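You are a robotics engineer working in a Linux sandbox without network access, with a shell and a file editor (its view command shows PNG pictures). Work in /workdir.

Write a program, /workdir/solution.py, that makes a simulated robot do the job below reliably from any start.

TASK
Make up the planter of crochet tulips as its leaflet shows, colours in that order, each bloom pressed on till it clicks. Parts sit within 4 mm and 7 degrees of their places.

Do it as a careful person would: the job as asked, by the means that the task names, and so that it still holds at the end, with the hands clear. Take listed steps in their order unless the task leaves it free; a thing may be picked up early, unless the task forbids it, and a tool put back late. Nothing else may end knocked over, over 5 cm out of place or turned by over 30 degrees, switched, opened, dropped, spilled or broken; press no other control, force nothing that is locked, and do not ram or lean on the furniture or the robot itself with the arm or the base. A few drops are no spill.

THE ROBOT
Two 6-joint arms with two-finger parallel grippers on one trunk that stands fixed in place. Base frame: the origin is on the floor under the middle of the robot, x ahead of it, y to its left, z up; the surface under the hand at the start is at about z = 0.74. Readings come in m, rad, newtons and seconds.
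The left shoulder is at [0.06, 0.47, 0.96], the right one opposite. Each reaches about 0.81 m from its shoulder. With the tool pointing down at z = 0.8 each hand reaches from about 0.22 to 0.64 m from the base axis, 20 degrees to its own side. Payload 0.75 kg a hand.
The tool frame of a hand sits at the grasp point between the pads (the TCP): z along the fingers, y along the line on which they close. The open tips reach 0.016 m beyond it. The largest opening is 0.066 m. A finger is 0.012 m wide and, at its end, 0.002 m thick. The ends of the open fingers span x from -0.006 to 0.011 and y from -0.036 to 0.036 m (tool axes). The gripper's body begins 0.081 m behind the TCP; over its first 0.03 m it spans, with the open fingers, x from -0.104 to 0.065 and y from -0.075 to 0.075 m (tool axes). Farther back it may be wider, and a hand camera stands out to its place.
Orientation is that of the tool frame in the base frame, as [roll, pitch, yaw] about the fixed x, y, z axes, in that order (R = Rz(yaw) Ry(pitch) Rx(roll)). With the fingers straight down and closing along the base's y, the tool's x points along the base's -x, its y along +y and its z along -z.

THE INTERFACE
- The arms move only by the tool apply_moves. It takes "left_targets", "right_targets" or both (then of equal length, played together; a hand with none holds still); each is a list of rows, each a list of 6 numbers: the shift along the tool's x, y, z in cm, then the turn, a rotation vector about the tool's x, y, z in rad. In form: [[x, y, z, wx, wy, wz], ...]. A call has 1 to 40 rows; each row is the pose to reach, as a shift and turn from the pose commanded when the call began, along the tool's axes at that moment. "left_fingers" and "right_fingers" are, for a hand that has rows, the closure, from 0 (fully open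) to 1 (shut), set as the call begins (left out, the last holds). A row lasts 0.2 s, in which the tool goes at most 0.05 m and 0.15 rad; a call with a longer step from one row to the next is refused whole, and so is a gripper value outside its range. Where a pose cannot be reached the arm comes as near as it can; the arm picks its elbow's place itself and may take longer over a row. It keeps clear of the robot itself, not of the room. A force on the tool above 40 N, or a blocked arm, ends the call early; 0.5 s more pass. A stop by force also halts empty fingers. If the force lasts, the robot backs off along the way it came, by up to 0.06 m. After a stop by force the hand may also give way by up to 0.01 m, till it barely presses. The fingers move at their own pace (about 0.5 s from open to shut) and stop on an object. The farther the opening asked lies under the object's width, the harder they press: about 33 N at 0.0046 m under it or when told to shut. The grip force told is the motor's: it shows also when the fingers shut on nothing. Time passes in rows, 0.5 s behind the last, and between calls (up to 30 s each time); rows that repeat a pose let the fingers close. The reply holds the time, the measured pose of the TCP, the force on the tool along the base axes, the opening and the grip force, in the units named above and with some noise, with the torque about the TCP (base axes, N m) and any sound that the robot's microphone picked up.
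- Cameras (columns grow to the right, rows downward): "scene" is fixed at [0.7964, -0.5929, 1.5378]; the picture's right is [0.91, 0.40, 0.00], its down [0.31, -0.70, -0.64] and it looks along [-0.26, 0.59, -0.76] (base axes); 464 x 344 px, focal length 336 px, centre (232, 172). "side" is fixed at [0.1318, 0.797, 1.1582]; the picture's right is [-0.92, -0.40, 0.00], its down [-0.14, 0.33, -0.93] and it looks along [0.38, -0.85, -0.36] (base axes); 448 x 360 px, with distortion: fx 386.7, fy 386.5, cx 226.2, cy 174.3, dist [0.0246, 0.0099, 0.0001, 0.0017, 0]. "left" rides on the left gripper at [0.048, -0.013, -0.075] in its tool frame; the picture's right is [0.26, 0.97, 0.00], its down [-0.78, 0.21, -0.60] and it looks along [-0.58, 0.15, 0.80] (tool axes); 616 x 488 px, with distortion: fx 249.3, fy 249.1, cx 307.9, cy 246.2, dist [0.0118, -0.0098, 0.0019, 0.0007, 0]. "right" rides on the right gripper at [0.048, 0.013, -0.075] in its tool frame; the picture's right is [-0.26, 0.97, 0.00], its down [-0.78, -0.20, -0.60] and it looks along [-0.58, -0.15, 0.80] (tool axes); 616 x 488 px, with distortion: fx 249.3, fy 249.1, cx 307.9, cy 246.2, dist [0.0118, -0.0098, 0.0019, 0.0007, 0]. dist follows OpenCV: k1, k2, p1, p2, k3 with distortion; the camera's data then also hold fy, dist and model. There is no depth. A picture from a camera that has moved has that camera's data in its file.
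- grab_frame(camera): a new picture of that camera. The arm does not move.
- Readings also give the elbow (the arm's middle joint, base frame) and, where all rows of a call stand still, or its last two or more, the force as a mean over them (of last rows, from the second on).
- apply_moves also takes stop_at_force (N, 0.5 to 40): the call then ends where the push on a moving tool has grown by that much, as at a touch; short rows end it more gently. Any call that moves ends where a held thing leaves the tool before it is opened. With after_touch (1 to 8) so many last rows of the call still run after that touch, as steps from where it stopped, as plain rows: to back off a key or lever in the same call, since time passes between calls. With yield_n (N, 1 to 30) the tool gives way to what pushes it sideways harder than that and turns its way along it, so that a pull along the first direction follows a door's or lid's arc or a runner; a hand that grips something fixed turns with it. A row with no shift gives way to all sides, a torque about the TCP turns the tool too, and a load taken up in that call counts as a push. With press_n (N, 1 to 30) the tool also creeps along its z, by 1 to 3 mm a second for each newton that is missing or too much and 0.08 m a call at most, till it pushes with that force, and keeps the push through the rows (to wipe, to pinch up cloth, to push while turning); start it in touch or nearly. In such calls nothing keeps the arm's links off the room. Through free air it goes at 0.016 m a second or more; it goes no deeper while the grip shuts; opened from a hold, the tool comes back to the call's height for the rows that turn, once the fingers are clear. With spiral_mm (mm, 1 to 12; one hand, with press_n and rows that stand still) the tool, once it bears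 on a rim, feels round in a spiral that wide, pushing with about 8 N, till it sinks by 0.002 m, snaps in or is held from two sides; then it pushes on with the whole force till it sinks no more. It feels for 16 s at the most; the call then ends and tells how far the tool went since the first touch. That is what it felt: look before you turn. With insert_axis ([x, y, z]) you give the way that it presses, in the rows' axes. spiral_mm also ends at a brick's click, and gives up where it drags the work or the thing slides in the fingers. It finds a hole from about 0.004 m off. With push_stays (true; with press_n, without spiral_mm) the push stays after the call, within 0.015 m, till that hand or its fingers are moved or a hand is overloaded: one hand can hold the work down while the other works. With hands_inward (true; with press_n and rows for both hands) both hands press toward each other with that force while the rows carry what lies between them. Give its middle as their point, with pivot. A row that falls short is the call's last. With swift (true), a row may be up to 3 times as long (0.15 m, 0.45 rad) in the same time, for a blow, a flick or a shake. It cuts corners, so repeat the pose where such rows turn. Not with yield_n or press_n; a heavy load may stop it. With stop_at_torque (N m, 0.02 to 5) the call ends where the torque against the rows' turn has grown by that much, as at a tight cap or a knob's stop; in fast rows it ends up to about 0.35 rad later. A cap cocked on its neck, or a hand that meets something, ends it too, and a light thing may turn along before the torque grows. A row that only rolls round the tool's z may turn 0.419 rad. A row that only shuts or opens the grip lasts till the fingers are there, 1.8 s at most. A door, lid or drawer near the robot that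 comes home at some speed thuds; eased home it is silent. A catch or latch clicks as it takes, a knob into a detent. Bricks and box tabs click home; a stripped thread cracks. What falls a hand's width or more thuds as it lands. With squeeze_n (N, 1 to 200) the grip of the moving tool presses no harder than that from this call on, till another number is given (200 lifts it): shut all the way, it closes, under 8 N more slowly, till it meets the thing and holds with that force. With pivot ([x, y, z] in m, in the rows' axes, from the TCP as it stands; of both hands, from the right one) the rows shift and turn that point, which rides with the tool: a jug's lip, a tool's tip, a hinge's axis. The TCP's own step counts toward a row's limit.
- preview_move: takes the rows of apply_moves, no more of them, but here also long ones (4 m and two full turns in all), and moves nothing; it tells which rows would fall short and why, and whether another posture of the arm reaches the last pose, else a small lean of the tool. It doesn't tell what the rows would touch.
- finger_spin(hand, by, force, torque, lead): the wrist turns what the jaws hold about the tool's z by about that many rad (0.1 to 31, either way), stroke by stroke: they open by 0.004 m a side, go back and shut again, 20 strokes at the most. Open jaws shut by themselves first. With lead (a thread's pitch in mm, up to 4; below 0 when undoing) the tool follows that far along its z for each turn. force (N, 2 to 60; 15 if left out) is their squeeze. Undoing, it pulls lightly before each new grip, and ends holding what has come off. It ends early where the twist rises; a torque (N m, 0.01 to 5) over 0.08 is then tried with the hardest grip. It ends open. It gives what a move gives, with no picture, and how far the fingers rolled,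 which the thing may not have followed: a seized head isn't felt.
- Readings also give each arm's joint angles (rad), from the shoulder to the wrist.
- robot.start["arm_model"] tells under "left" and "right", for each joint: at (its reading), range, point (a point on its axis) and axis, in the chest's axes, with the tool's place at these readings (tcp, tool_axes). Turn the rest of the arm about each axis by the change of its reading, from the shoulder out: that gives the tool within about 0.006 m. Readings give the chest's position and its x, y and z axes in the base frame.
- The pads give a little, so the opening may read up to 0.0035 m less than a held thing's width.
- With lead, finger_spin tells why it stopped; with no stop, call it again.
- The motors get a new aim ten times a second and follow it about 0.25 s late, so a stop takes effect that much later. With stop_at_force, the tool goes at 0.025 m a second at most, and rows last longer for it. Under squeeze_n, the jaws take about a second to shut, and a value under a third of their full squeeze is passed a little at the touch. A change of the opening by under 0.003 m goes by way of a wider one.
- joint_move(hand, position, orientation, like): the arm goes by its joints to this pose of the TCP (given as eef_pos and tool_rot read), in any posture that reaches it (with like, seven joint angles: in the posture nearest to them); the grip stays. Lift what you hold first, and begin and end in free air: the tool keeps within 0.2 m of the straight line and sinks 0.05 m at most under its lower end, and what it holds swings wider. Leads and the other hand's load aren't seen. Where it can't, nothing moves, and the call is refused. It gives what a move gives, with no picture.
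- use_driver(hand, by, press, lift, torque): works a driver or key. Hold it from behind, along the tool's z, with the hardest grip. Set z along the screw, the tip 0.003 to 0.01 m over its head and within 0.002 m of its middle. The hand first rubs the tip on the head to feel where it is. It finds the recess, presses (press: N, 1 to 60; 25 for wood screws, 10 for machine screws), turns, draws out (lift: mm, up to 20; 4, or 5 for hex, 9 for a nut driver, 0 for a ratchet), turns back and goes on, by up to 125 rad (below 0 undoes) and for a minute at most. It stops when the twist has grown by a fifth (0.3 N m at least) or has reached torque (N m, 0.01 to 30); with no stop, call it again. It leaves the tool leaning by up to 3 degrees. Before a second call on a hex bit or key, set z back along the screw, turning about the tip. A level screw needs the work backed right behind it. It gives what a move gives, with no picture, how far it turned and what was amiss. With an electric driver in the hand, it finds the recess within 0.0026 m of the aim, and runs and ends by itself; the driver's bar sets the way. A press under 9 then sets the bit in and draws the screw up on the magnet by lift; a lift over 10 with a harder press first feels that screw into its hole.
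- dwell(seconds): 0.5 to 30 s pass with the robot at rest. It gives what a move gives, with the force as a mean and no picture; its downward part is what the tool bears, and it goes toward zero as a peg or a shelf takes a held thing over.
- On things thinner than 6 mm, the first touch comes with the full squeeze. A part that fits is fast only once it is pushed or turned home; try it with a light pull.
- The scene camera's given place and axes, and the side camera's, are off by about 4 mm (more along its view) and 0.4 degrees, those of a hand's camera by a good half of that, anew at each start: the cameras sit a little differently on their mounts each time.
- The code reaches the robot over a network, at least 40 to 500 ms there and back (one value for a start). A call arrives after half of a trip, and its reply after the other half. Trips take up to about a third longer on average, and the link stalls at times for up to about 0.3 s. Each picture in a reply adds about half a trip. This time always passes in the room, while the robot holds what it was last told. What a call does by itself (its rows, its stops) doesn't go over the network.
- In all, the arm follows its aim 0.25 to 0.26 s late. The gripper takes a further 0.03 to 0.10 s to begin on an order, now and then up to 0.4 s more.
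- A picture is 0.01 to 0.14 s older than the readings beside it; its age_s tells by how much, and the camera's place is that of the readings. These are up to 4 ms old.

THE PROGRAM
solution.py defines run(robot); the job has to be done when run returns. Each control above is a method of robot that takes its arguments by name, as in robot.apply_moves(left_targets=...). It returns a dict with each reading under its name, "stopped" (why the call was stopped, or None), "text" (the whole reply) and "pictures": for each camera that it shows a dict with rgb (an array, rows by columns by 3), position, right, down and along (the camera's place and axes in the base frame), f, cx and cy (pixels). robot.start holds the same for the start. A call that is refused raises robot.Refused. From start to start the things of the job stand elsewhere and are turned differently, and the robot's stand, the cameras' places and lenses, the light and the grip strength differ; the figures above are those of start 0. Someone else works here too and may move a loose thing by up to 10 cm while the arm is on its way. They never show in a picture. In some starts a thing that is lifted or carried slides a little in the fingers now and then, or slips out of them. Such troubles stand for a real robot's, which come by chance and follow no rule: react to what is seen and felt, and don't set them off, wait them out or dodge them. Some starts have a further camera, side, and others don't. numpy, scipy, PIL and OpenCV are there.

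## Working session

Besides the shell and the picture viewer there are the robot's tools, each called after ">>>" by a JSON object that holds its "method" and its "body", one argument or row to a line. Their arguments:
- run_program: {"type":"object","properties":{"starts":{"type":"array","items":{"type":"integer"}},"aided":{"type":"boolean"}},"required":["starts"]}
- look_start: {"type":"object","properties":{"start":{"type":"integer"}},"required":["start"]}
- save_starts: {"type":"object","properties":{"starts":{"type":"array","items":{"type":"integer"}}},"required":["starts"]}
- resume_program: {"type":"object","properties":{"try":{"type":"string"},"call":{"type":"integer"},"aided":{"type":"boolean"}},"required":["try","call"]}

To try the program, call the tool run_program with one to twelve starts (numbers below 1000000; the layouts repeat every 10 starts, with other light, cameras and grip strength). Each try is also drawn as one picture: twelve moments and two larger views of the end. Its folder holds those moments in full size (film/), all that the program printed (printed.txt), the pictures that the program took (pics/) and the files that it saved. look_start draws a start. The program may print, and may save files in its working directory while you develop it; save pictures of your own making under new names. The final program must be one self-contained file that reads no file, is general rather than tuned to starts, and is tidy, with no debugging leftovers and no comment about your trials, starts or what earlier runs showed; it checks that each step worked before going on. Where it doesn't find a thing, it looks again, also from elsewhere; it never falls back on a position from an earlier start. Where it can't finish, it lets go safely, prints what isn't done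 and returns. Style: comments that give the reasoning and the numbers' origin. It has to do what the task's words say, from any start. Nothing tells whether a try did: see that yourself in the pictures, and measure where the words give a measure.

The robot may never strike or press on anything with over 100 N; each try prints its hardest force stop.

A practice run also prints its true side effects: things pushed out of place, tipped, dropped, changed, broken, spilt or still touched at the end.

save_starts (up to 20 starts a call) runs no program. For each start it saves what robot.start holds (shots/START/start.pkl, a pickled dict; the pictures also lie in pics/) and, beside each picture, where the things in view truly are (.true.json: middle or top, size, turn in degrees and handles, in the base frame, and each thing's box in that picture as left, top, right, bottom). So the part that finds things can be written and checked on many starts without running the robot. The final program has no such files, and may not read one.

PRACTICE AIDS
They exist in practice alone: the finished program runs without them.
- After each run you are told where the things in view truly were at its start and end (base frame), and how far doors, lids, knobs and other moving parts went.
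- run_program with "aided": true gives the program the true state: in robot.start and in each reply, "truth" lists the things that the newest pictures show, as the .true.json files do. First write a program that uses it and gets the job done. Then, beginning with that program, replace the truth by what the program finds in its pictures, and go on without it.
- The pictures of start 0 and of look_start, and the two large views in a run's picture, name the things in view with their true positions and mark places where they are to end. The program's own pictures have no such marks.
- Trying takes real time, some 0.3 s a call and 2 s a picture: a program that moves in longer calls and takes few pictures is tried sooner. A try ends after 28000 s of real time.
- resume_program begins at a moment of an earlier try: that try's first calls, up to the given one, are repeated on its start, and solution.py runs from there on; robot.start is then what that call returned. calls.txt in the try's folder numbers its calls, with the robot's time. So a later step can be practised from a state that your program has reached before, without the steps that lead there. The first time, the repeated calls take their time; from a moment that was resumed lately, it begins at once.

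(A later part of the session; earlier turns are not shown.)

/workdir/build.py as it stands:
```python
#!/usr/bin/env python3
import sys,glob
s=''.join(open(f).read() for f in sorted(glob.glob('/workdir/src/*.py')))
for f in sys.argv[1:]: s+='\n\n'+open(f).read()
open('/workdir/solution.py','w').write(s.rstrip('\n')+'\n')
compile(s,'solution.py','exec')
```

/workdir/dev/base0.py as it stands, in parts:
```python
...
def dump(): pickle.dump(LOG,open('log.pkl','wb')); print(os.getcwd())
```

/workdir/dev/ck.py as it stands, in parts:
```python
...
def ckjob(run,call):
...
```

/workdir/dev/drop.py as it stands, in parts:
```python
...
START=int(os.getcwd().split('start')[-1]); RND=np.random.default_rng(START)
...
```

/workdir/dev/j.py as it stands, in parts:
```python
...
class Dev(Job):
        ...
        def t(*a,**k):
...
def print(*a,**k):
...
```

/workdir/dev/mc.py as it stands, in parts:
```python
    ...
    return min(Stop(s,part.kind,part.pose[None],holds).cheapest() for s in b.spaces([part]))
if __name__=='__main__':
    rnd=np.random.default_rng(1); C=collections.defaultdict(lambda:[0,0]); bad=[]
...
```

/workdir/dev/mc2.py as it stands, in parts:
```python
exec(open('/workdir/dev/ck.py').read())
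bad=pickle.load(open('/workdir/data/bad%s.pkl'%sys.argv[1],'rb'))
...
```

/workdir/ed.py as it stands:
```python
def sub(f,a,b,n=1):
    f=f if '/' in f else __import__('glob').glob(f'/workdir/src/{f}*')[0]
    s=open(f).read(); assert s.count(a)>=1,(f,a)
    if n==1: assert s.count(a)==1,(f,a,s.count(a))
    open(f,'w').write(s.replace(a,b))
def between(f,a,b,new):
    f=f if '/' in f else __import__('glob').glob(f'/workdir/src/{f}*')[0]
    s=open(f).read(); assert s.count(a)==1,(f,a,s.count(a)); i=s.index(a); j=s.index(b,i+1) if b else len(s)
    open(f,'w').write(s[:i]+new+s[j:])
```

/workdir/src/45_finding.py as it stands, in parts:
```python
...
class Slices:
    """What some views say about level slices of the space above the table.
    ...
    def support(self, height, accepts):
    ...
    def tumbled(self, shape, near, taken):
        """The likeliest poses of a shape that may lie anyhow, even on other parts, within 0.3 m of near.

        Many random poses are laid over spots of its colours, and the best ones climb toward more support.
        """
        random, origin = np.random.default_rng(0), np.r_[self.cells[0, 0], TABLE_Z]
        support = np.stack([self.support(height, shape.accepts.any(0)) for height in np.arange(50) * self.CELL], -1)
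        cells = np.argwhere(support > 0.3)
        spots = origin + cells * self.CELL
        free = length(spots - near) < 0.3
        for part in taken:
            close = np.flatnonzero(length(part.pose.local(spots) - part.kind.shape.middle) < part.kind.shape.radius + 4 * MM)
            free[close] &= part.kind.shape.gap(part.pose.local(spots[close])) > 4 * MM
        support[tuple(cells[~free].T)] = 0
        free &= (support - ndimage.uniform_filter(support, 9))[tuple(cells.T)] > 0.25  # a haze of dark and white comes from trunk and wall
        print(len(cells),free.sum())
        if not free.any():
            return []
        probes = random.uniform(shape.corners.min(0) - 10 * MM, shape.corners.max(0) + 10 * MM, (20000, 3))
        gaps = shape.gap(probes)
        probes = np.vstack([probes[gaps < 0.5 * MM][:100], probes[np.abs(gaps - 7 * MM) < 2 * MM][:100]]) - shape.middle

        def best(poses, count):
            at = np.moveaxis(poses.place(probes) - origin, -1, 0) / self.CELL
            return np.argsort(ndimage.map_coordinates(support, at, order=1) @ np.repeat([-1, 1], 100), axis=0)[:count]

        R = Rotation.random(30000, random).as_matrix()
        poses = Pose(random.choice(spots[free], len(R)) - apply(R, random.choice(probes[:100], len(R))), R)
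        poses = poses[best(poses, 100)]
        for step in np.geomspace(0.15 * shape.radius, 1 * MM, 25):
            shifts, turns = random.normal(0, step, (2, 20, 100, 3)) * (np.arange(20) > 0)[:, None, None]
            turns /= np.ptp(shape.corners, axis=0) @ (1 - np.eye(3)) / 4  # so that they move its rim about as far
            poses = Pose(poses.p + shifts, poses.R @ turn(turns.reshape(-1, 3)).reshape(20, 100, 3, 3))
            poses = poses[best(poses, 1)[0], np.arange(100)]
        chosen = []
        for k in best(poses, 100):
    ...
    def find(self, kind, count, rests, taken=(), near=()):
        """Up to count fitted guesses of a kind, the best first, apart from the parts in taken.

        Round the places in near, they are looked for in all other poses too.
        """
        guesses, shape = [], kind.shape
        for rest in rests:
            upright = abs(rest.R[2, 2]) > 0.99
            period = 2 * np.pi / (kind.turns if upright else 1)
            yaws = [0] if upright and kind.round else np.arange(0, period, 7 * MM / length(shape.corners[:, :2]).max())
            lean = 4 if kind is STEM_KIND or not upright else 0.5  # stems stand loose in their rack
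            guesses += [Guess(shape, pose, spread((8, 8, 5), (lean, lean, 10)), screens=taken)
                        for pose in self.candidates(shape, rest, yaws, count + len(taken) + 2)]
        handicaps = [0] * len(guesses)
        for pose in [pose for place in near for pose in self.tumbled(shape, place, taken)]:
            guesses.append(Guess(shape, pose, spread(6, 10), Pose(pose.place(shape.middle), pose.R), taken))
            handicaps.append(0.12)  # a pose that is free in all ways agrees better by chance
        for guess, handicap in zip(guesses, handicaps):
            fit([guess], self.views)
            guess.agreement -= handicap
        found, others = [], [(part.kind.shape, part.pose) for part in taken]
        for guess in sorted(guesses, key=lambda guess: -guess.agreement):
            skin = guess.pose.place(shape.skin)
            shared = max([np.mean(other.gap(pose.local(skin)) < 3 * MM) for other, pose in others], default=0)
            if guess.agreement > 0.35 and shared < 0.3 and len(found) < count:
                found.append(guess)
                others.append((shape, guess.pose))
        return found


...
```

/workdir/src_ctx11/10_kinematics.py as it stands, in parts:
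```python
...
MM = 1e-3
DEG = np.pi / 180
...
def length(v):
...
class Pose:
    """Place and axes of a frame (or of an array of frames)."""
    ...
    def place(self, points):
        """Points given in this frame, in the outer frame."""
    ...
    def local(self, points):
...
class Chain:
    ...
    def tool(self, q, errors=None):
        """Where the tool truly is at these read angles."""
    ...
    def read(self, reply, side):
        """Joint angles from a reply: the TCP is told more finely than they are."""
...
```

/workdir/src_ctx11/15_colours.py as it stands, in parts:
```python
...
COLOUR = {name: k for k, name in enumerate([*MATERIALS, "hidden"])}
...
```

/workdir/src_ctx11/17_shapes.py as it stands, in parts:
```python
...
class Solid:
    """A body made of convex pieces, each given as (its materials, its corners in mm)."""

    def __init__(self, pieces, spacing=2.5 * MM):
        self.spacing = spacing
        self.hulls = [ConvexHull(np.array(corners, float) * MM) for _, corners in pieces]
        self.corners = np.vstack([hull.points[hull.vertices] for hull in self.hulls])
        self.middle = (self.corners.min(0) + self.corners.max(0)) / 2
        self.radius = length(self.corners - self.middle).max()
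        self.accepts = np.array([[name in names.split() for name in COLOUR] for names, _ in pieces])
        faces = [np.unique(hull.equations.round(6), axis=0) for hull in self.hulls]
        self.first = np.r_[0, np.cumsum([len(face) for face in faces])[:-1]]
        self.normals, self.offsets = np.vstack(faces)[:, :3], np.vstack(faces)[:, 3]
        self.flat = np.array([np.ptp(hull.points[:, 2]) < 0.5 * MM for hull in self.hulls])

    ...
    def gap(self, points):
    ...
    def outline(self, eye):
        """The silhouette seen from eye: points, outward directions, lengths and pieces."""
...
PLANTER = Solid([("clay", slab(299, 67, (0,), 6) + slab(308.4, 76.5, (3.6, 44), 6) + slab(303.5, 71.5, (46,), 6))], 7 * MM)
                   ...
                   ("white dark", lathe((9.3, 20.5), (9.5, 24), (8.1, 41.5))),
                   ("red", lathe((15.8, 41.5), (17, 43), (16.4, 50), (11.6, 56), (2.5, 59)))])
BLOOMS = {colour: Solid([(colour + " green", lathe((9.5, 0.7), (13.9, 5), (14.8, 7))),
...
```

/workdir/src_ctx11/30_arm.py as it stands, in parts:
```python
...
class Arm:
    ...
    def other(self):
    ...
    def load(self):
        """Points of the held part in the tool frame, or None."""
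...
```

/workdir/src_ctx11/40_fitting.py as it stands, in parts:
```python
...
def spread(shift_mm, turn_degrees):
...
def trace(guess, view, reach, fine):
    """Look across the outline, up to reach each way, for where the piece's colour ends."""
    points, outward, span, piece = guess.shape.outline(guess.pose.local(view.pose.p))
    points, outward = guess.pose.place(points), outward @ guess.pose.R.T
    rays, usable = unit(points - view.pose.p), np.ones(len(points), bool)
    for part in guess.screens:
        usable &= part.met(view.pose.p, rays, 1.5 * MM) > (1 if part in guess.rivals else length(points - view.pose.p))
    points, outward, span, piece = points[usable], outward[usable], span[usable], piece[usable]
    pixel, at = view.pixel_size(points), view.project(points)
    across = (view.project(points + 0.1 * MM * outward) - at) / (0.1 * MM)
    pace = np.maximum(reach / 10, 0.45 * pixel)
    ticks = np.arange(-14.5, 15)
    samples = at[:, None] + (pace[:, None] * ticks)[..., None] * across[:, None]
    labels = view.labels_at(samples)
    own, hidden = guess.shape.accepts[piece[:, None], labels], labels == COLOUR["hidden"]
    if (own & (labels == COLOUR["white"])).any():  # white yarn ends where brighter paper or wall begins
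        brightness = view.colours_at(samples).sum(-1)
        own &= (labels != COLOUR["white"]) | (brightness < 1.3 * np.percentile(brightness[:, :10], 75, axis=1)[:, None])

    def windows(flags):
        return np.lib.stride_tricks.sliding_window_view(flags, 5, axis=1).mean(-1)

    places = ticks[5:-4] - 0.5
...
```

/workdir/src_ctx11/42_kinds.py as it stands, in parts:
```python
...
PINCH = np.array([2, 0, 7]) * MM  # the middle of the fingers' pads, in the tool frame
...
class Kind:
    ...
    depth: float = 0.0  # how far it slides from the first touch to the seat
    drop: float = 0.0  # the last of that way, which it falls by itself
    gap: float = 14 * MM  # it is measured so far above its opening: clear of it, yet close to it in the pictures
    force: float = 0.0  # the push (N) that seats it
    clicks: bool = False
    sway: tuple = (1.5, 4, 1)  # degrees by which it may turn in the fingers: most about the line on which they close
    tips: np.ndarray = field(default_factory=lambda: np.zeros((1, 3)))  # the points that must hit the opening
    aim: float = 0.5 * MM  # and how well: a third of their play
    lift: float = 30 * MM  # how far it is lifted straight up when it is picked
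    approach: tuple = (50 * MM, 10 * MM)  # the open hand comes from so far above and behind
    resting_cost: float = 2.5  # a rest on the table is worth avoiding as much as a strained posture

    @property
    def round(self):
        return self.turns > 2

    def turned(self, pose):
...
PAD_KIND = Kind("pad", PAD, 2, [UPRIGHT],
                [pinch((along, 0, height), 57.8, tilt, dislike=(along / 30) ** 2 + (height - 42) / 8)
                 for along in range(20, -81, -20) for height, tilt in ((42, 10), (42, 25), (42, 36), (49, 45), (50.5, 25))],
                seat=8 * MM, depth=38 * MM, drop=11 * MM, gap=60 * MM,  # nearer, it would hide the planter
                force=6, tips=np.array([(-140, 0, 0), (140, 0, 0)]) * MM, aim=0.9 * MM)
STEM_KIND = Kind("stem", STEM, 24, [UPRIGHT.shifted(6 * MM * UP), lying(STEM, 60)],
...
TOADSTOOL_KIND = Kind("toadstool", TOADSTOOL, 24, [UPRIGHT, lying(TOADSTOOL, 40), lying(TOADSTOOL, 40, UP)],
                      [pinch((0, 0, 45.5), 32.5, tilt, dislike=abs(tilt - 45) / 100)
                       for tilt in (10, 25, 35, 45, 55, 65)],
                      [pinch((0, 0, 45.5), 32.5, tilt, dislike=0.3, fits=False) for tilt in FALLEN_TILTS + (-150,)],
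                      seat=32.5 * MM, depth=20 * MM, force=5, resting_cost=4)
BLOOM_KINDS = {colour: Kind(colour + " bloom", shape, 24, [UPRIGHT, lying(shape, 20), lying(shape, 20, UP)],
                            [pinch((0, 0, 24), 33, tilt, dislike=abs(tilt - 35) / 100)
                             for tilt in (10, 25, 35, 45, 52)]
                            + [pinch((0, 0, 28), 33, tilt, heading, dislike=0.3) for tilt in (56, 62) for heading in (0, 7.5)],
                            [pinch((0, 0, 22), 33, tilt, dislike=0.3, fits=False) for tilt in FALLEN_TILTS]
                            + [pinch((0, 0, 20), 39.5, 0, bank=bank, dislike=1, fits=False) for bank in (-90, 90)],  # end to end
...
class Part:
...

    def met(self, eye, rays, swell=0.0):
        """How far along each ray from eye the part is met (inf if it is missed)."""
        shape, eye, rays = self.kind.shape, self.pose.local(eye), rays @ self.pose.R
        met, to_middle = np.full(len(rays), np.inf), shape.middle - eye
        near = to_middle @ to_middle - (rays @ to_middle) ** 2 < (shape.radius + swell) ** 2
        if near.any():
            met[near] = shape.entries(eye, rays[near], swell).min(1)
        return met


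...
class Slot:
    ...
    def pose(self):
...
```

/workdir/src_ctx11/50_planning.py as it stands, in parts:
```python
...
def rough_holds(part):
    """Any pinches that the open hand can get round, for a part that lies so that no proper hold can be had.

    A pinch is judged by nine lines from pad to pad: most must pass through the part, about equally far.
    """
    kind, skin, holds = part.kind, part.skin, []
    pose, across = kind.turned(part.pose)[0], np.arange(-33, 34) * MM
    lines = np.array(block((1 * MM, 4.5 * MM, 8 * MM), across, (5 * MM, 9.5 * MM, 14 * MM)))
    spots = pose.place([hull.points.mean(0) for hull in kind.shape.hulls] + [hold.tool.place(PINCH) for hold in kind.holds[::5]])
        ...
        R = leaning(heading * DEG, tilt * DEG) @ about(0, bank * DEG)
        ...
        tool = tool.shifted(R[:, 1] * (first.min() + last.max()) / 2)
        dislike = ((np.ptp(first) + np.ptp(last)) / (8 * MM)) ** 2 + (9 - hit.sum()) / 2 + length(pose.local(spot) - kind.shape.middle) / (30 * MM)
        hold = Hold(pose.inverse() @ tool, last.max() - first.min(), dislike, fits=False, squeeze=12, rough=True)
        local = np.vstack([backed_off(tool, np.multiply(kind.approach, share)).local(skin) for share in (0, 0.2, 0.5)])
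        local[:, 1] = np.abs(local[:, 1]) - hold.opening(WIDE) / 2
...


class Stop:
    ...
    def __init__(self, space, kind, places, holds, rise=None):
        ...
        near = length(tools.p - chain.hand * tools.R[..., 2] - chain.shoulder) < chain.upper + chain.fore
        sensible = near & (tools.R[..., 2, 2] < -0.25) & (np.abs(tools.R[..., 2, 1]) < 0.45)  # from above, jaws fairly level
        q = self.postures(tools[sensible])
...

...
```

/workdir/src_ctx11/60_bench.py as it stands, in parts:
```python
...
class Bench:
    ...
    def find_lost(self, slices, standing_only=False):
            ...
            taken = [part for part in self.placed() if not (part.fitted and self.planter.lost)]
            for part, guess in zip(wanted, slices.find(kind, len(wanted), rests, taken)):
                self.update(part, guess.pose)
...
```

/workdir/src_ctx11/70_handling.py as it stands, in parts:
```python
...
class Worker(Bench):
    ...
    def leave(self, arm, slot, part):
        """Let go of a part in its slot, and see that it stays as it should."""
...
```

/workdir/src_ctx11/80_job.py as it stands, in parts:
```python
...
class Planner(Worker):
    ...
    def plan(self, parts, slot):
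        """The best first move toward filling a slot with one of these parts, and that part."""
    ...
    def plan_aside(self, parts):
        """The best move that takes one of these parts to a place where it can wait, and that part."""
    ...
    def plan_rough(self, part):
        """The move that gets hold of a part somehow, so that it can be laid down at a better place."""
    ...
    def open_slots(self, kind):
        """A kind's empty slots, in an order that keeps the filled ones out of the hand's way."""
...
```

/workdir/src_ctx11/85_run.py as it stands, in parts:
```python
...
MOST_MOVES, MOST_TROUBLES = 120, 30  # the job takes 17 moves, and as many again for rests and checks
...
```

```bash
cd /workdir && export OMP_NUM_THREADS=1 OPENBLAS_NUM_THREADS=1 && python3 - <<'E'
from ed import *
sub('17','''    """A body made of convex pieces, each given as (its materials, its corners in mm)."""

    def __init__(self, pieces, spacing=2.5 * MM):''','''    """A body made of convex pieces, each given as (its materials, its corners in mm).

    Seen from below, any piece may show the materials in underside too.
    """

    def __init__(self, pieces, spacing=2.5 * MM, underside=""):''')
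sub('17','''for names, _ in pieces])
''','''for names, _ in pieces])
        self.underside = np.array([name in underside.split() for name in COLOUR])
''')
sub('17','''(11.6, 56), (2.5, 59)))])''','''(11.6, 56), (2.5, 59)))],
                  underside="white clay other")  # cream, with a thin red rim that blurs to other hues''')
sub('40','''    points, outward, span, piece = guess.shape.outline(guess.pose.local(view.pose.p))
''','''    eye = guess.pose.local(view.pose.p)
    points, outward, span, piece = guess.shape.outline(eye)
''')
sub('40','''    own, hidden = guess.shape.accepts[piece[:, None], labels], labels == COLOUR["hidden"]''','''    accepts = guess.shape.accepts | guess.shape.underside & (eye[2] < 0)
    own, hidden = accepts[piece[:, None], labels], labels == COLOUR["hidden"]''')
between('45','        cells = np.argwhere(support > 0.3)','        probes = random.uniform','''        # A part stands out from what is round it, unlike the haze of dark and white that trunk and wall leave.
        cells = np.argwhere(support - ndimage.uniform_filter(support, 9) > 0.25)
        spots = origin + cells * self.CELL
        spots = spots[length(spots - near) < 0.3]
        for part in taken:
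            spots = spots[part.kind.shape.gap(part.pose.local(spots)) > 4 * MM]
        if not len(spots):
            return []
''')
sub('45','random.choice(spots[free], len(R))','random.choice(spots, len(R))')
sub('45','''        for guess in sorted(guesses, key=lambda guess: -guess.agreement):''','''        # Of two poses that agree alike, the one that explains more outline (the pad's eyelets) is better.
        for guess in sorted(guesses, key=lambda guess: -guess.agreement ** 3 * guess.shown):''')
sub('60','''            for part, guess in zip(wanted, slices.find(kind, len(wanted), rests, taken)):''','''            near = [part.pose.p for part in wanted if part.pose and part not in (self.planter, self.rack)]
            for part, guess in zip(wanted, slices.find(kind, len(wanted), rests, taken, near)):''')
E
cat > dev/tumble.py <<'E'
exec(open('/workdir/dev/ck.py').read())
def test(run,ck,kind,first,near):
    link,V,st=load(run); b=ckjob(run,ck); V=V[first:first+30]
    parts=[Part(p.kind,Pose(*s[0]),s[2],s[1]) for p,s in zip(b.parts,st['parts'])]
    taken=[p for p in parts if not p.lost and not (p.kind is kind and length((p.pose.p-near)[:2])<.13)]
    S=Slices(V); t=time.time(); G=S.find(kind,3,kind.rests,taken,[np.array(near)]); print(run,kind.name,[v.call for v in V[::29]],'%.0fs'%(time.time()-t)); t=time.time()
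    for g in G: print('  ',g.pose.place(kind.shape.middle)/MM,g.pose.R[:,2],'%.2f %d'%(g.agreement,g.shown/MM))
    return G,V,b,parts
if __name__=='__main__':
    for a in [('050_start115',101,PAD_KIND,37,(.566,-.18,.9)),('050_start119',116,PAD_KIND,39,(.32,.1,.86)),('050_start121',174,TOADSTOOL_KIND,68,(.387,.08,.74)),('050_start121',174,BLOOM_KINDS['yellow'],68,(.41,-.05,.74)),('050_start121',174,BLOOM_KINDS['purple'],68,(.44,-.11,.74)),('050_start121',174,BLOOM_KINDS['white'],68,(.54,-.23,.74))]:
        test(*a)
E
python3 dev/tumble.py;  python3 - <<'E'
import pickle
d=pickle.load(open('/workdir/runs/050_start121/views.pkl','rb'))
print([ (t['name'],t['centre'],t['tilt']) for t in d['views'][80]['truth'] if 'bloom' in t['name']])
E
```

```text
050_start115 pad [105, 176] 22s
   [ 564.29 -174.59  793.13] [-0.34  0.42  0.84] 0.73 12005
050_start119 pad [113, 184] 20s
050_start121 toadstool [173, 236] 34s
   [317.15  79.34 769.67] [-0.46  0.01 -0.89] 0.66 1066
050_start121 yellow bloom [173, 236] 21s
   [428.81 -68.15 757.58] [0.94 0.35 0.05] 0.93 1980
050_start121 purple bloom [173, 236] 21s
   [ 501.16 -153.08  757.6 ] [0.75 0.65 0.13] 0.78 1463
050_start121 white bloom [173, 236] 40s
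   [ 543.11 -236.6   761.35] [-0.01 -0.    1.  ] 0.74 1758
   [725.4  237.88 753.42] [-0.21 -0.98 -0.01] 0.46 1223
   [313.69  79.19 757.82] [ 0. -0. -1.] 0.40 570
[('tulip bloom', [0.642, -0.243, 0.76], 0), ('tulip bloom', [0.426, -0.071, 0.757], 88), ('tulip bloom', [0.499, -0.157, 0.757], 87)]
```

```bash
cd /workdir && export OMP_NUM_THREADS=1 OPENBLAS_NUM_THREADS=1 && cat > /tmp/a.py <<'E'
__name__='x'
exec(open('/workdir/dev/tumble.py').read())
_fit=fit
def fit(G,V,*a):
    p=G[0].pose; _fit(G,V,*a); g=G[0]; 
    if g.agreement>.3 or g.spread[3]>9*DEG: print('  ',p.place(g.shape.middle)/MM,p.R[:,2],'->',g.pose.place(g.shape.middle)/MM,g.pose.R[:,2],'%.2f %d'%(g.agreement,g.shown/MM),np.mean(PLANTER.gap(g.screens[0].pose.local(g.pose.place(g.shape.skin)))<3*MM))
test('050_start119',116,PAD_KIND,39,(.32,.1,.86))
E
python3 /tmp/a.py
```

```text
   [340.71  66.4  767.45] [-0.02  0.04  1.  ] -> [338.23  79.27 779.8 ] [-0.04  0.09  1.  ] 0.15 971 0.5469524876019837
   [325.55  92.93 769.5 ] [-0.95 -0.3  -0.05] -> [325.52  95.88 779.53] [-0.96 -0.24 -0.17] 0.25 1036 0.5018397056470965
   [332.01  98.63 767.31] [-0.04 -0.04  1.  ] -> [333.15  97.18 776.54] [ 0.04 -0.02  1.  ] 0.19 1166 0.528075507918733
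   [311.86 149.24 856.32] [ 0.01  0.01 -1.  ] -> [316.05 134.19 838.74] [-0.01  0.02 -1.  ] 0.25 1177 0.0
   [319.24 117.34 859.8 ] [-0.98 -0.22 -0.04] -> [322.58 105.46 833.8 ] [-0.97 -0.24  0.02] 0.24 1247 0.0051191809310510315
   [335.8   50.25 768.05] [-0.97 -0.22  0.06] -> [336.14  61.84 770.78] [-0.96 -0.19  0.18] 0.14 575 0.6493361062230043
   [343.09  89.09 767.15] [0.99 0.1  0.02] -> [341.4   92.46 767.65] [0.99 0.14 0.03] 0.30 1120 0.4444088945768677
   [314.87 131.72 857.49] [-0.97 -0.23  0.  ] -> [318.57 119.92 840.68] [-0.97 -0.24  0.04] 0.19 955 0.0
050_start119 pad [113, 184] 18s
```

```bash
cd /workdir && export OMP_NUM_THREADS=1 OPENBLAS_NUM_THREADS=1 && python3 - <<'E'
from ed import *
between('45','        # A part stands out from what','        probes = random.uniform','''        spots = origin + np.moveaxis(np.indices(support.shape), 0, -1) * self.CELL
        for part in taken:
            shape_at = part.kind.shape
            close = (length(spots - part.pose.place(shape_at.middle)) < shape_at.radius + 4 * MM) & (support > 0)
            support[close] *= shape_at.gap(part.pose.local(spots[close])) > 4 * MM
        # A part stands out from what is round it, unlike the haze of dark and white that trunk and wall leave.
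        spots = spots[(support - ndimage.uniform_filter(support, 9) > 0.25) & (length(spots - near) < 0.3)]
        if not len(spots):
            return []
''')
E
python3 /tmp/a.py
```

```text
   [324.84  95.82 818.66] [-0.97 -0.25 -0.05] -> [325.2  100.   812.38] [-0.97 -0.24  0.04] 0.59 2656 0.1705327147656375
   [325.05 104.89 816.03] [-0.01  0.02  1.  ] -> [324.15  99.92 812.07] [ 0. -0.  1.] 0.74 4534 0.13181890897456408
   [327.82 114.89 820.65] [0.98 0.15 0.16] -> [325.13 102.94 813.48] [0.97 0.24 0.04] 0.50 2158 0.1577347624380099
   [328.55  81.25 819.17] [-0.98 -0.21  0.04] -> [326.35  93.72 814.09] [-0.97 -0.24  0.03] 0.46 2094 0.15613501839705646
   [322.23 105.99 815.04] [ 0.1   0.01 -0.99] -> [324.95  99.75 813.45] [-0.01  0.   -1.  ] 0.70 2944 0.16397376419772836
   [333.43  73.15 813.71] [ 0.08  0.06 -0.99] -> [330.28  81.17 810.38] [-0.01  0.04 -1.  ] 0.49 2064 0.1858902575587906
   [335.57  53.84 816.75] [ 0.06 -0.02  1.  ] -> [333.66  60.97 812.08] [-0.01 -0.    1.  ] 0.31 1962 0.1398176291793313
   [335.32  79.21 820.02] [0.98 0.17 0.1 ] -> [330.78  78.18 817.87] [0.97 0.23 0.11] 0.32 1813 0.049752039673652215
050_start119 pad [113, 184] 21s
   [324.15  99.92 812.07] [ 0. -0.  1.] 0.62 4534
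```

```bash
cd /workdir && export OMP_NUM_THREADS=1 OPENBLAS_NUM_THREADS=1 && python3 - <<'E'
from ed import *
between('45','        for part in taken:\n            shape_at','        # A part stands out','''        for part in taken:
            support[support > 0] *= ~part.covers(spots[support > 0], 4 * MM)
''')
sub('42','''    def met(self, eye, rays, swell=0.0):''','''    def covers(self, points, swell):
        """Whether each point is inside the part, or within swell of it."""
        shape, points = self.kind.shape, self.pose.local(points)
        near = length(points - shape.middle) < shape.radius + swell
        near[near] = shape.gap(points[near]) < swell
        return near

    def met(self, eye, rays, swell=0.0):''')
between('45','        found, others = [], [(part','        return found','''        found, others = [], list(taken)
        # Of two poses that agree alike, the one that explains more outline (the pad's eyelets) is better.
        for guess in sorted(guesses, key=lambda guess: -guess.agreement ** 3 * guess.shown):
            part = Part(kind, guess.pose)
            shared = max([other.covers(part.skin, 3 * MM).mean() for other in others], default=0)
            if guess.agreement > 0.35 and shared < 0.3 and len(found) < count:
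                found.append(guess)
                others.append(part)
''')
E
cat > /tmp/a.py <<'E'
__name__='x'
exec(open('/workdir/dev/tumble.py').read())
import pickle
out=[]
for a in [('050_start115',101,PAD_KIND,37,(.566,-.18,.9)),('050_start119',116,PAD_KIND,39,(.32,.1,.86)),('050_start121',174,TOADSTOOL_KIND,68,(.387,.08,.74))]:
    G,V,b,parts=test(*a)
    for p,q in zip(b.parts,parts):
        p.pose,p.lost=q.pose,False
        if p.kind is a[2]: p.pose=G[0].pose
    out.append((a[0],a[1],a[2].name,[(p.pose.p,p.pose.R) for p in b.parts]))
pickle.dump(out,open('/workdir/data/tumbled.pkl','wb'))
E
python3 /tmp/a.py
cat > dev/tumble2.py <<'E'
exec(open('/workdir/dev/ck.py').read())
def show(m): return 'none' if not m.arm else '%s %.1f last%d tilt%d at %s rough%d -> %s up %s'%(m.arm.side,m.cost,m.last,m.hold.tilt,m.hold.tool.place(PINCH)/MM,m.hold.rough,m.target.p*100,m.target.R[:,2])
for run,ck,name,poses in pickle.load(open('/workdir/data/tumbled.pkl','rb')):
    b=ckjob(run,ck)
    for p,q in zip(b.parts,poses): p.pose=Pose(*q); p.lost=False
    for a in b.arms: a.q=a.parked; a.held=None
    part=[p for p in b.parts if p.kind.name==name][0]; slot=b.open_slots(part.kind)[0]; t=time.time()
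    print(run,'plan',show(b.plan([part],slot)[0] if name=='pad' else b.plan_aside([part])[0]),'%.0fs'%(time.time()-t)); t=time.time()
    print(run,'rough',show(b.plan_rough(part)),'%.0fs'%(time.time()-t))
E
python3 dev/tumble2.py
```

```text
050_start115 pad [105, 176] 23s
   [ 564.29 -174.59  793.13] [-0.34  0.42  0.84] 0.72 11983
050_start119 pad [113, 184] 22s
   [324.15  99.92 812.07] [ 0. -0.  1.] 0.62 4534
050_start121 toadstool [173, 236] 37s
   [317.15  79.32 769.66] [-0.46  0.01 -0.89] 0.66 1066
050_start115 plan none 1s
050_start115 rough right 5.8 last1 tilt58 at [-26.14  16.47  43.97] rough1 -> [ 57.32 -18.57  77.11] up [-0.34  0.42  0.84] 4s
050_start119 plan left 1.2 last1 tilt10 at [ 0.  0. 42.] rough0 -> [32.9   6.35 75.98] up [0. 0. 1.] 0s
050_start119 rough left 0.5 last1 tilt10 at [-0.  0. 40.] rough1 -> [32.41  9.99 78.58] up [ 0. -0.  1.] 4s
050_start121 plan none 4s
050_start121 rough left 0.4 last1 tilt174 at [-0.   -0.   28.67] rough1 -> [33.07  7.9  79.59] up [-0.46  0.01 -0.89] 1s
```

```bash
cd /workdir && export OMP_NUM_THREADS=1 OPENBLAS_NUM_THREADS=1 && python3 - <<'E'
from ed import *
sub('50','''        sensible = near & (tools.R[..., 2, 2] < -0.25) & (np.abs(tools.R[..., 2, 1]) < 0.45)  # from above, jaws fairly level''','''        sensible = near & (tools.R[..., 2, 2] < -0.25) & (np.abs(tools.R[..., 2, 1]) < np.sin(kind.bank * DEG))''')
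sub('42','''    lift: float = 30 * MM ''','''    bank: float = 26.7  # degrees by which the line between the jaws may slope
    lift: float = 30 * MM ''')
sub('42','''force=6, tips=np.array([(-140, 0, 0), (140, 0, 0)]) * MM, aim=0.9 * MM)''','''force=6, tips=np.array([(-140, 0, 0), (140, 0, 0)]) * MM, aim=0.9 * MM,
                bank=45)  # a dropped one may lean on the planter''')
sub('50','''        dislike = ((np.ptp(first) + np.ptp(last)) / (8 * MM)) ** 2 + (9 - hit.sum()) / 2 + length(pose.local(spot) - kind.shape.middle) / (30 * MM)
''','''        dislike = ((np.ptp(first) + np.ptp(last)) / (8 * MM)) ** 2 + (9 - hit.sum()) / 2
        dislike += length(pose.local(spot) - kind.shape.middle) / (30 * MM)
''')
E
python3 dev/tumble2.py; cat dev/j.py
```

```text
050_start115 plan right 3.5 last1 tilt25 at [ 0.   0.  50.5] rough0 -> [52.83 -2.67 76.02] up [-0. -0.  1.] 0s
050_start115 rough right 5.8 last1 tilt58 at [-26.14  16.47  43.97] rough1 -> [ 57.32 -18.57  77.11] up [-0.34  0.42  0.84] 5s
050_start119 plan left 1.2 last1 tilt10 at [ 0.  0. 42.] rough0 -> [32.9   6.35 75.98] up [0. 0. 1.] 0s
050_start119 rough left 0.5 last1 tilt10 at [-0.  0. 40.] rough1 -> [32.41  9.99 78.58] up [ 0. -0.  1.] 5s
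050_start121 plan none 4s
050_start121 rough left 0.4 last1 tilt174 at [-0.   -0.   28.67] rough1 -> [33.07  7.9  79.59] up [-0.46  0.01 -0.89] 1s
# ---- full job with logging ----
import traceback
def _err(part):
    """truth of the nearest thing of that kind against the belief"""
    key={'planter':'planter','pad':'pad','leaf pair':'leaf'}.get(part.kind.name,part.kind.name.split()[-1])
    c=part.kind.shape.corners; p=part.pose.place((c.min(0)+c.max(0))/2)
    T=[t for t in DEV.truth if key in t['name']]
    if not T: return ''
    t=min(T,key=lambda t:length(np.array(t['centre'])-p)); return f"truth {t['centre']} d{(np.array(t['centre'])-p)/MM} yaw{t['yaw']} tilt{t['tilt']} z{t['foot_top_z']}"
class Dev(Job):
    def dev_state(s): return dict(colours=[x.kind.name.split()[0] for x in s.steps[3]] if s.steps else None,slots=[(s.parts.index(x.part) if x.part else None,x.done) for x in s.slots],path=P2(s.path),decided=s.decided,inspected=s.steps.index(s.inspected) if s.inspected else None,
        holds=[a.held and (P2(a.hold.tool),a.hold.width,a.hold.fits,a.hold.squeeze) for a in s.arms])
    def dev_restore(s,d):
        s.lay_out(d['colours']); s.path=d['path'] and Pose(*d['path']); s.decided=d['decided']; s.inspected=None if d.get('inspected') is None else s.steps[d['inspected']]
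        for x,(k,done) in zip(s.slots,d['slots']): x.part=None if k is None else s.parts[k]; x.done=done; x.clicked=x.kind.clicks and k is not None
        for a,h in zip(s.arms,d['holds']): a.hold=h and Hold(Pose(*h[0]),h[1],0,*h[2:])
    def advance(s): checkpoint(s); dump_views(); return super().advance()
    def choose_site(s):
        super().choose_site(); log('SITE',s.site.p*100,yaw_of(s.site)/DEG,bool(s.path))
    def carry_out(s,m,part,slot=None):
        if m.arm:
            t=m.target@m.hold.tool
            log('MOVE',part.kind.name,m.arm.side,'%.1f'%m.cost,'from',part.pose.p[:2]*100,('slot %d'%s.slots.index(slot)) if m.last else 'rest',m.target.p[:2]*100,'h%d t%d'%(np.arctan2(t.R[1,2],t.R[0,2])/DEG,m.hold.tilt),'at',m.hold.tool.place(PINCH)/MM)
        super().carry_out(m,part,slot)
        if m.arm.held: log('MOVE spoilt',rotvec_of(m.hold.tool.R@m.arm.grip.R)/DEG)
    def plan_rough(s,part):
        m=super().plan_rough(part)
        if m.arm: t=m.source@m.hold.tool; log('MOVE rough',part.kind.name,m.arm.side,'%.1f d%.1f w%.0f'%(m.cost,m.hold.dislike,m.hold.width/MM),'from',part.pose.p*100,'h%d t%d'%(np.arctan2(t.R[1,2],t.R[0,2])/DEG,np.arccos(-t.R[2,2])/DEG),'at',m.hold.tool.place(PINCH)/MM)
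        return m
    def drag(s,m,path): log('MOVE drag',m.arm.side,path.p[-1]*100); super().drag(m,path); log('  dragged',s.planter.pose.p*100,yaw_of(s.planter.pose)/DEG,_err(s.planter))
    def adjust(s,slot,m):
        t=m.source@m.hold.tool; log('MOVE adjust',s.slots.index(slot),slot.kind.name,m.arm.side,'%.1f'%m.cost,'h%d t%d'%(np.arctan2(t.R[1,2],t.R[0,2])/DEG,m.hold.tilt)); DEV.adj=getattr(DEV,'adj',0)+1
        if DEV.adj>globals().get('MOST_ADJ',16): raise Hopeless('dev: adjusts')
        super().adjust(slot,m)
    def check(s,slot,views):
        r=super().check(slot,views); p=slot.part
        seat=slot.plumb
        m=p.kind.shape.middle*UP*p.kind.clicks
        log('  CHECK',s.slots.index(slot),p.kind.name,'%.1f'%(r/MM),slot.done,(p.pose.place(m)-seat.place(m))/MM,rotvec_of(p.kind.like(p.pose,seat).R@seat.R.T)/DEG,_err(p)); return r
    def tip_in(s,arm,slot,seat):
        st=arm.straight
        def t(*a,**k):
            st(*a,**k); g=a[0]@arm.grip; h=arm.tool@arm.grip; log('  tip',(h.p-g.p)/MM@seat.R,rotvec_of(h.R@g.R.T)/DEG@seat.R,DEV.last.get(arm.side+'_contact_force'))
        arm.straight=t
        try: return super().tip_in(arm,slot,seat)
        finally: del arm.straight
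    def set_plumb(s,arm,slot):
        m=slot.kind.shape.middle*UP; b=((arm.tool@arm.grip).place(m)-slot.plumb.place(m))/MM
        super().set_plumb(arm,slot); log('  plumb',b,'->',((arm.tool@arm.grip).place(m)-slot.plumb.place(m))/MM)
    def push_home(s,arm,slot,*a):
        log('  entry',((arm.tool@arm.grip).p-slot.pose.p)/MM)
        try: super().push_home(arm,slot,*a)
        finally: log('  pushed',((arm.tool@arm.grip).p-slot.pose.p)/MM,'F',DEV.last.get(arm.side+'_contact_force'))
_settle=Arm.settle
def _s(self,goal,point,*a,**k):
    r=_settle(self,goal,point,*a,**k)
    if r>1.5*MM: log('  settle miss',(goal-self.tool.place(point))/MM,'F',DEV.last.get(self.side+'_contact_force'))
    return r
Arm.settle=_s
_print=print
def print(*a,**k):
    if k.get('file'): return _print(*a,**k)
    _print(*a); log('PRINT',*a)
_lower=Arm.lower
def _l(self,point,bottom,force,step,done=lambda:False):
    T=[]
    def d():
        F=DEV.last.get(self.side+'_contact_force'); T.append('%.1f/%s'%((self.tool.place(point)-bottom)[2]/MM,F and '%.0f'%F[2])); return done()
    try: _lower(self,point,bottom,force,step,d)
    finally:
        if force>2: log('  lower',*T)
Arm.lower=_l
def find_ck(robot):
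    t=robot.start['time_s']
    if t<1: return None
    best=None
    for f in sorted(glob.glob('/workdir/runs/*/log.txt')):
        for l in open(f):
            if 'CHECKPOINT' in l and abs(float(l.split()[1][:-2])-t)<0.6:
                c=os.path.basename(os.path.dirname(f))+'/ck%s.pkl'%l.split()[3]
                d=pickle.load(open('/workdir/runs/'+c,'rb')); s=d['state']
                e=sum(np.abs(Chain(d['start'],side).read(robot.start,side)-a['aim']).max() for side,a in zip(('left','right'),s['arms']))
                if best is None or e<best[0]: best=e,c
    log('RESUME',best); return best[1]
def run(robot):
    CK=find_ck(robot)
    job=begin(robot,Dev,CK)
    try:
        try:
            if not CK: job.begin()
            job.work(); print('END done=%d/17'%sum(x.done for x in job.slots))
        except (Hopeless,Trouble) as reason: print('Giving up:',reason)
        job.finish()
    except Exception: log(traceback.format_exc()); raise
    finally: dump_views()
```

```bash
cd /workdir && export OMP_NUM_THREADS=1 OPENBLAS_NUM_THREADS=1 && cat > dev/d2.py <<'E'
DROPS={'pad':(1+START%2,) if START%3 else (1,)} if START in(115,119,121) else {}; MOST_TROUBLES=6
STOP=lambda j:False
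E
./build.py dev/h.py dev/j.py dev/drop.py dev/d2.py && timeout 500 python3 dev/dry.py 5 2>&1 | tail -5 | cut -c1-200
```

```text
5 site [52,-1,73] 6s pa>[64,-37]:R3.8 DRAG:R0.8@-19[52,-1,73] pa:R1.5 (27,94) (34,64) st:L0.4 (21,100) st:L0.5 (26,85) st:L0.4 (21,100) st:L0.5 (26,84) st:L0.0 (26,84) le:L2.3 (26,100) le:L2.1 (21,115
```

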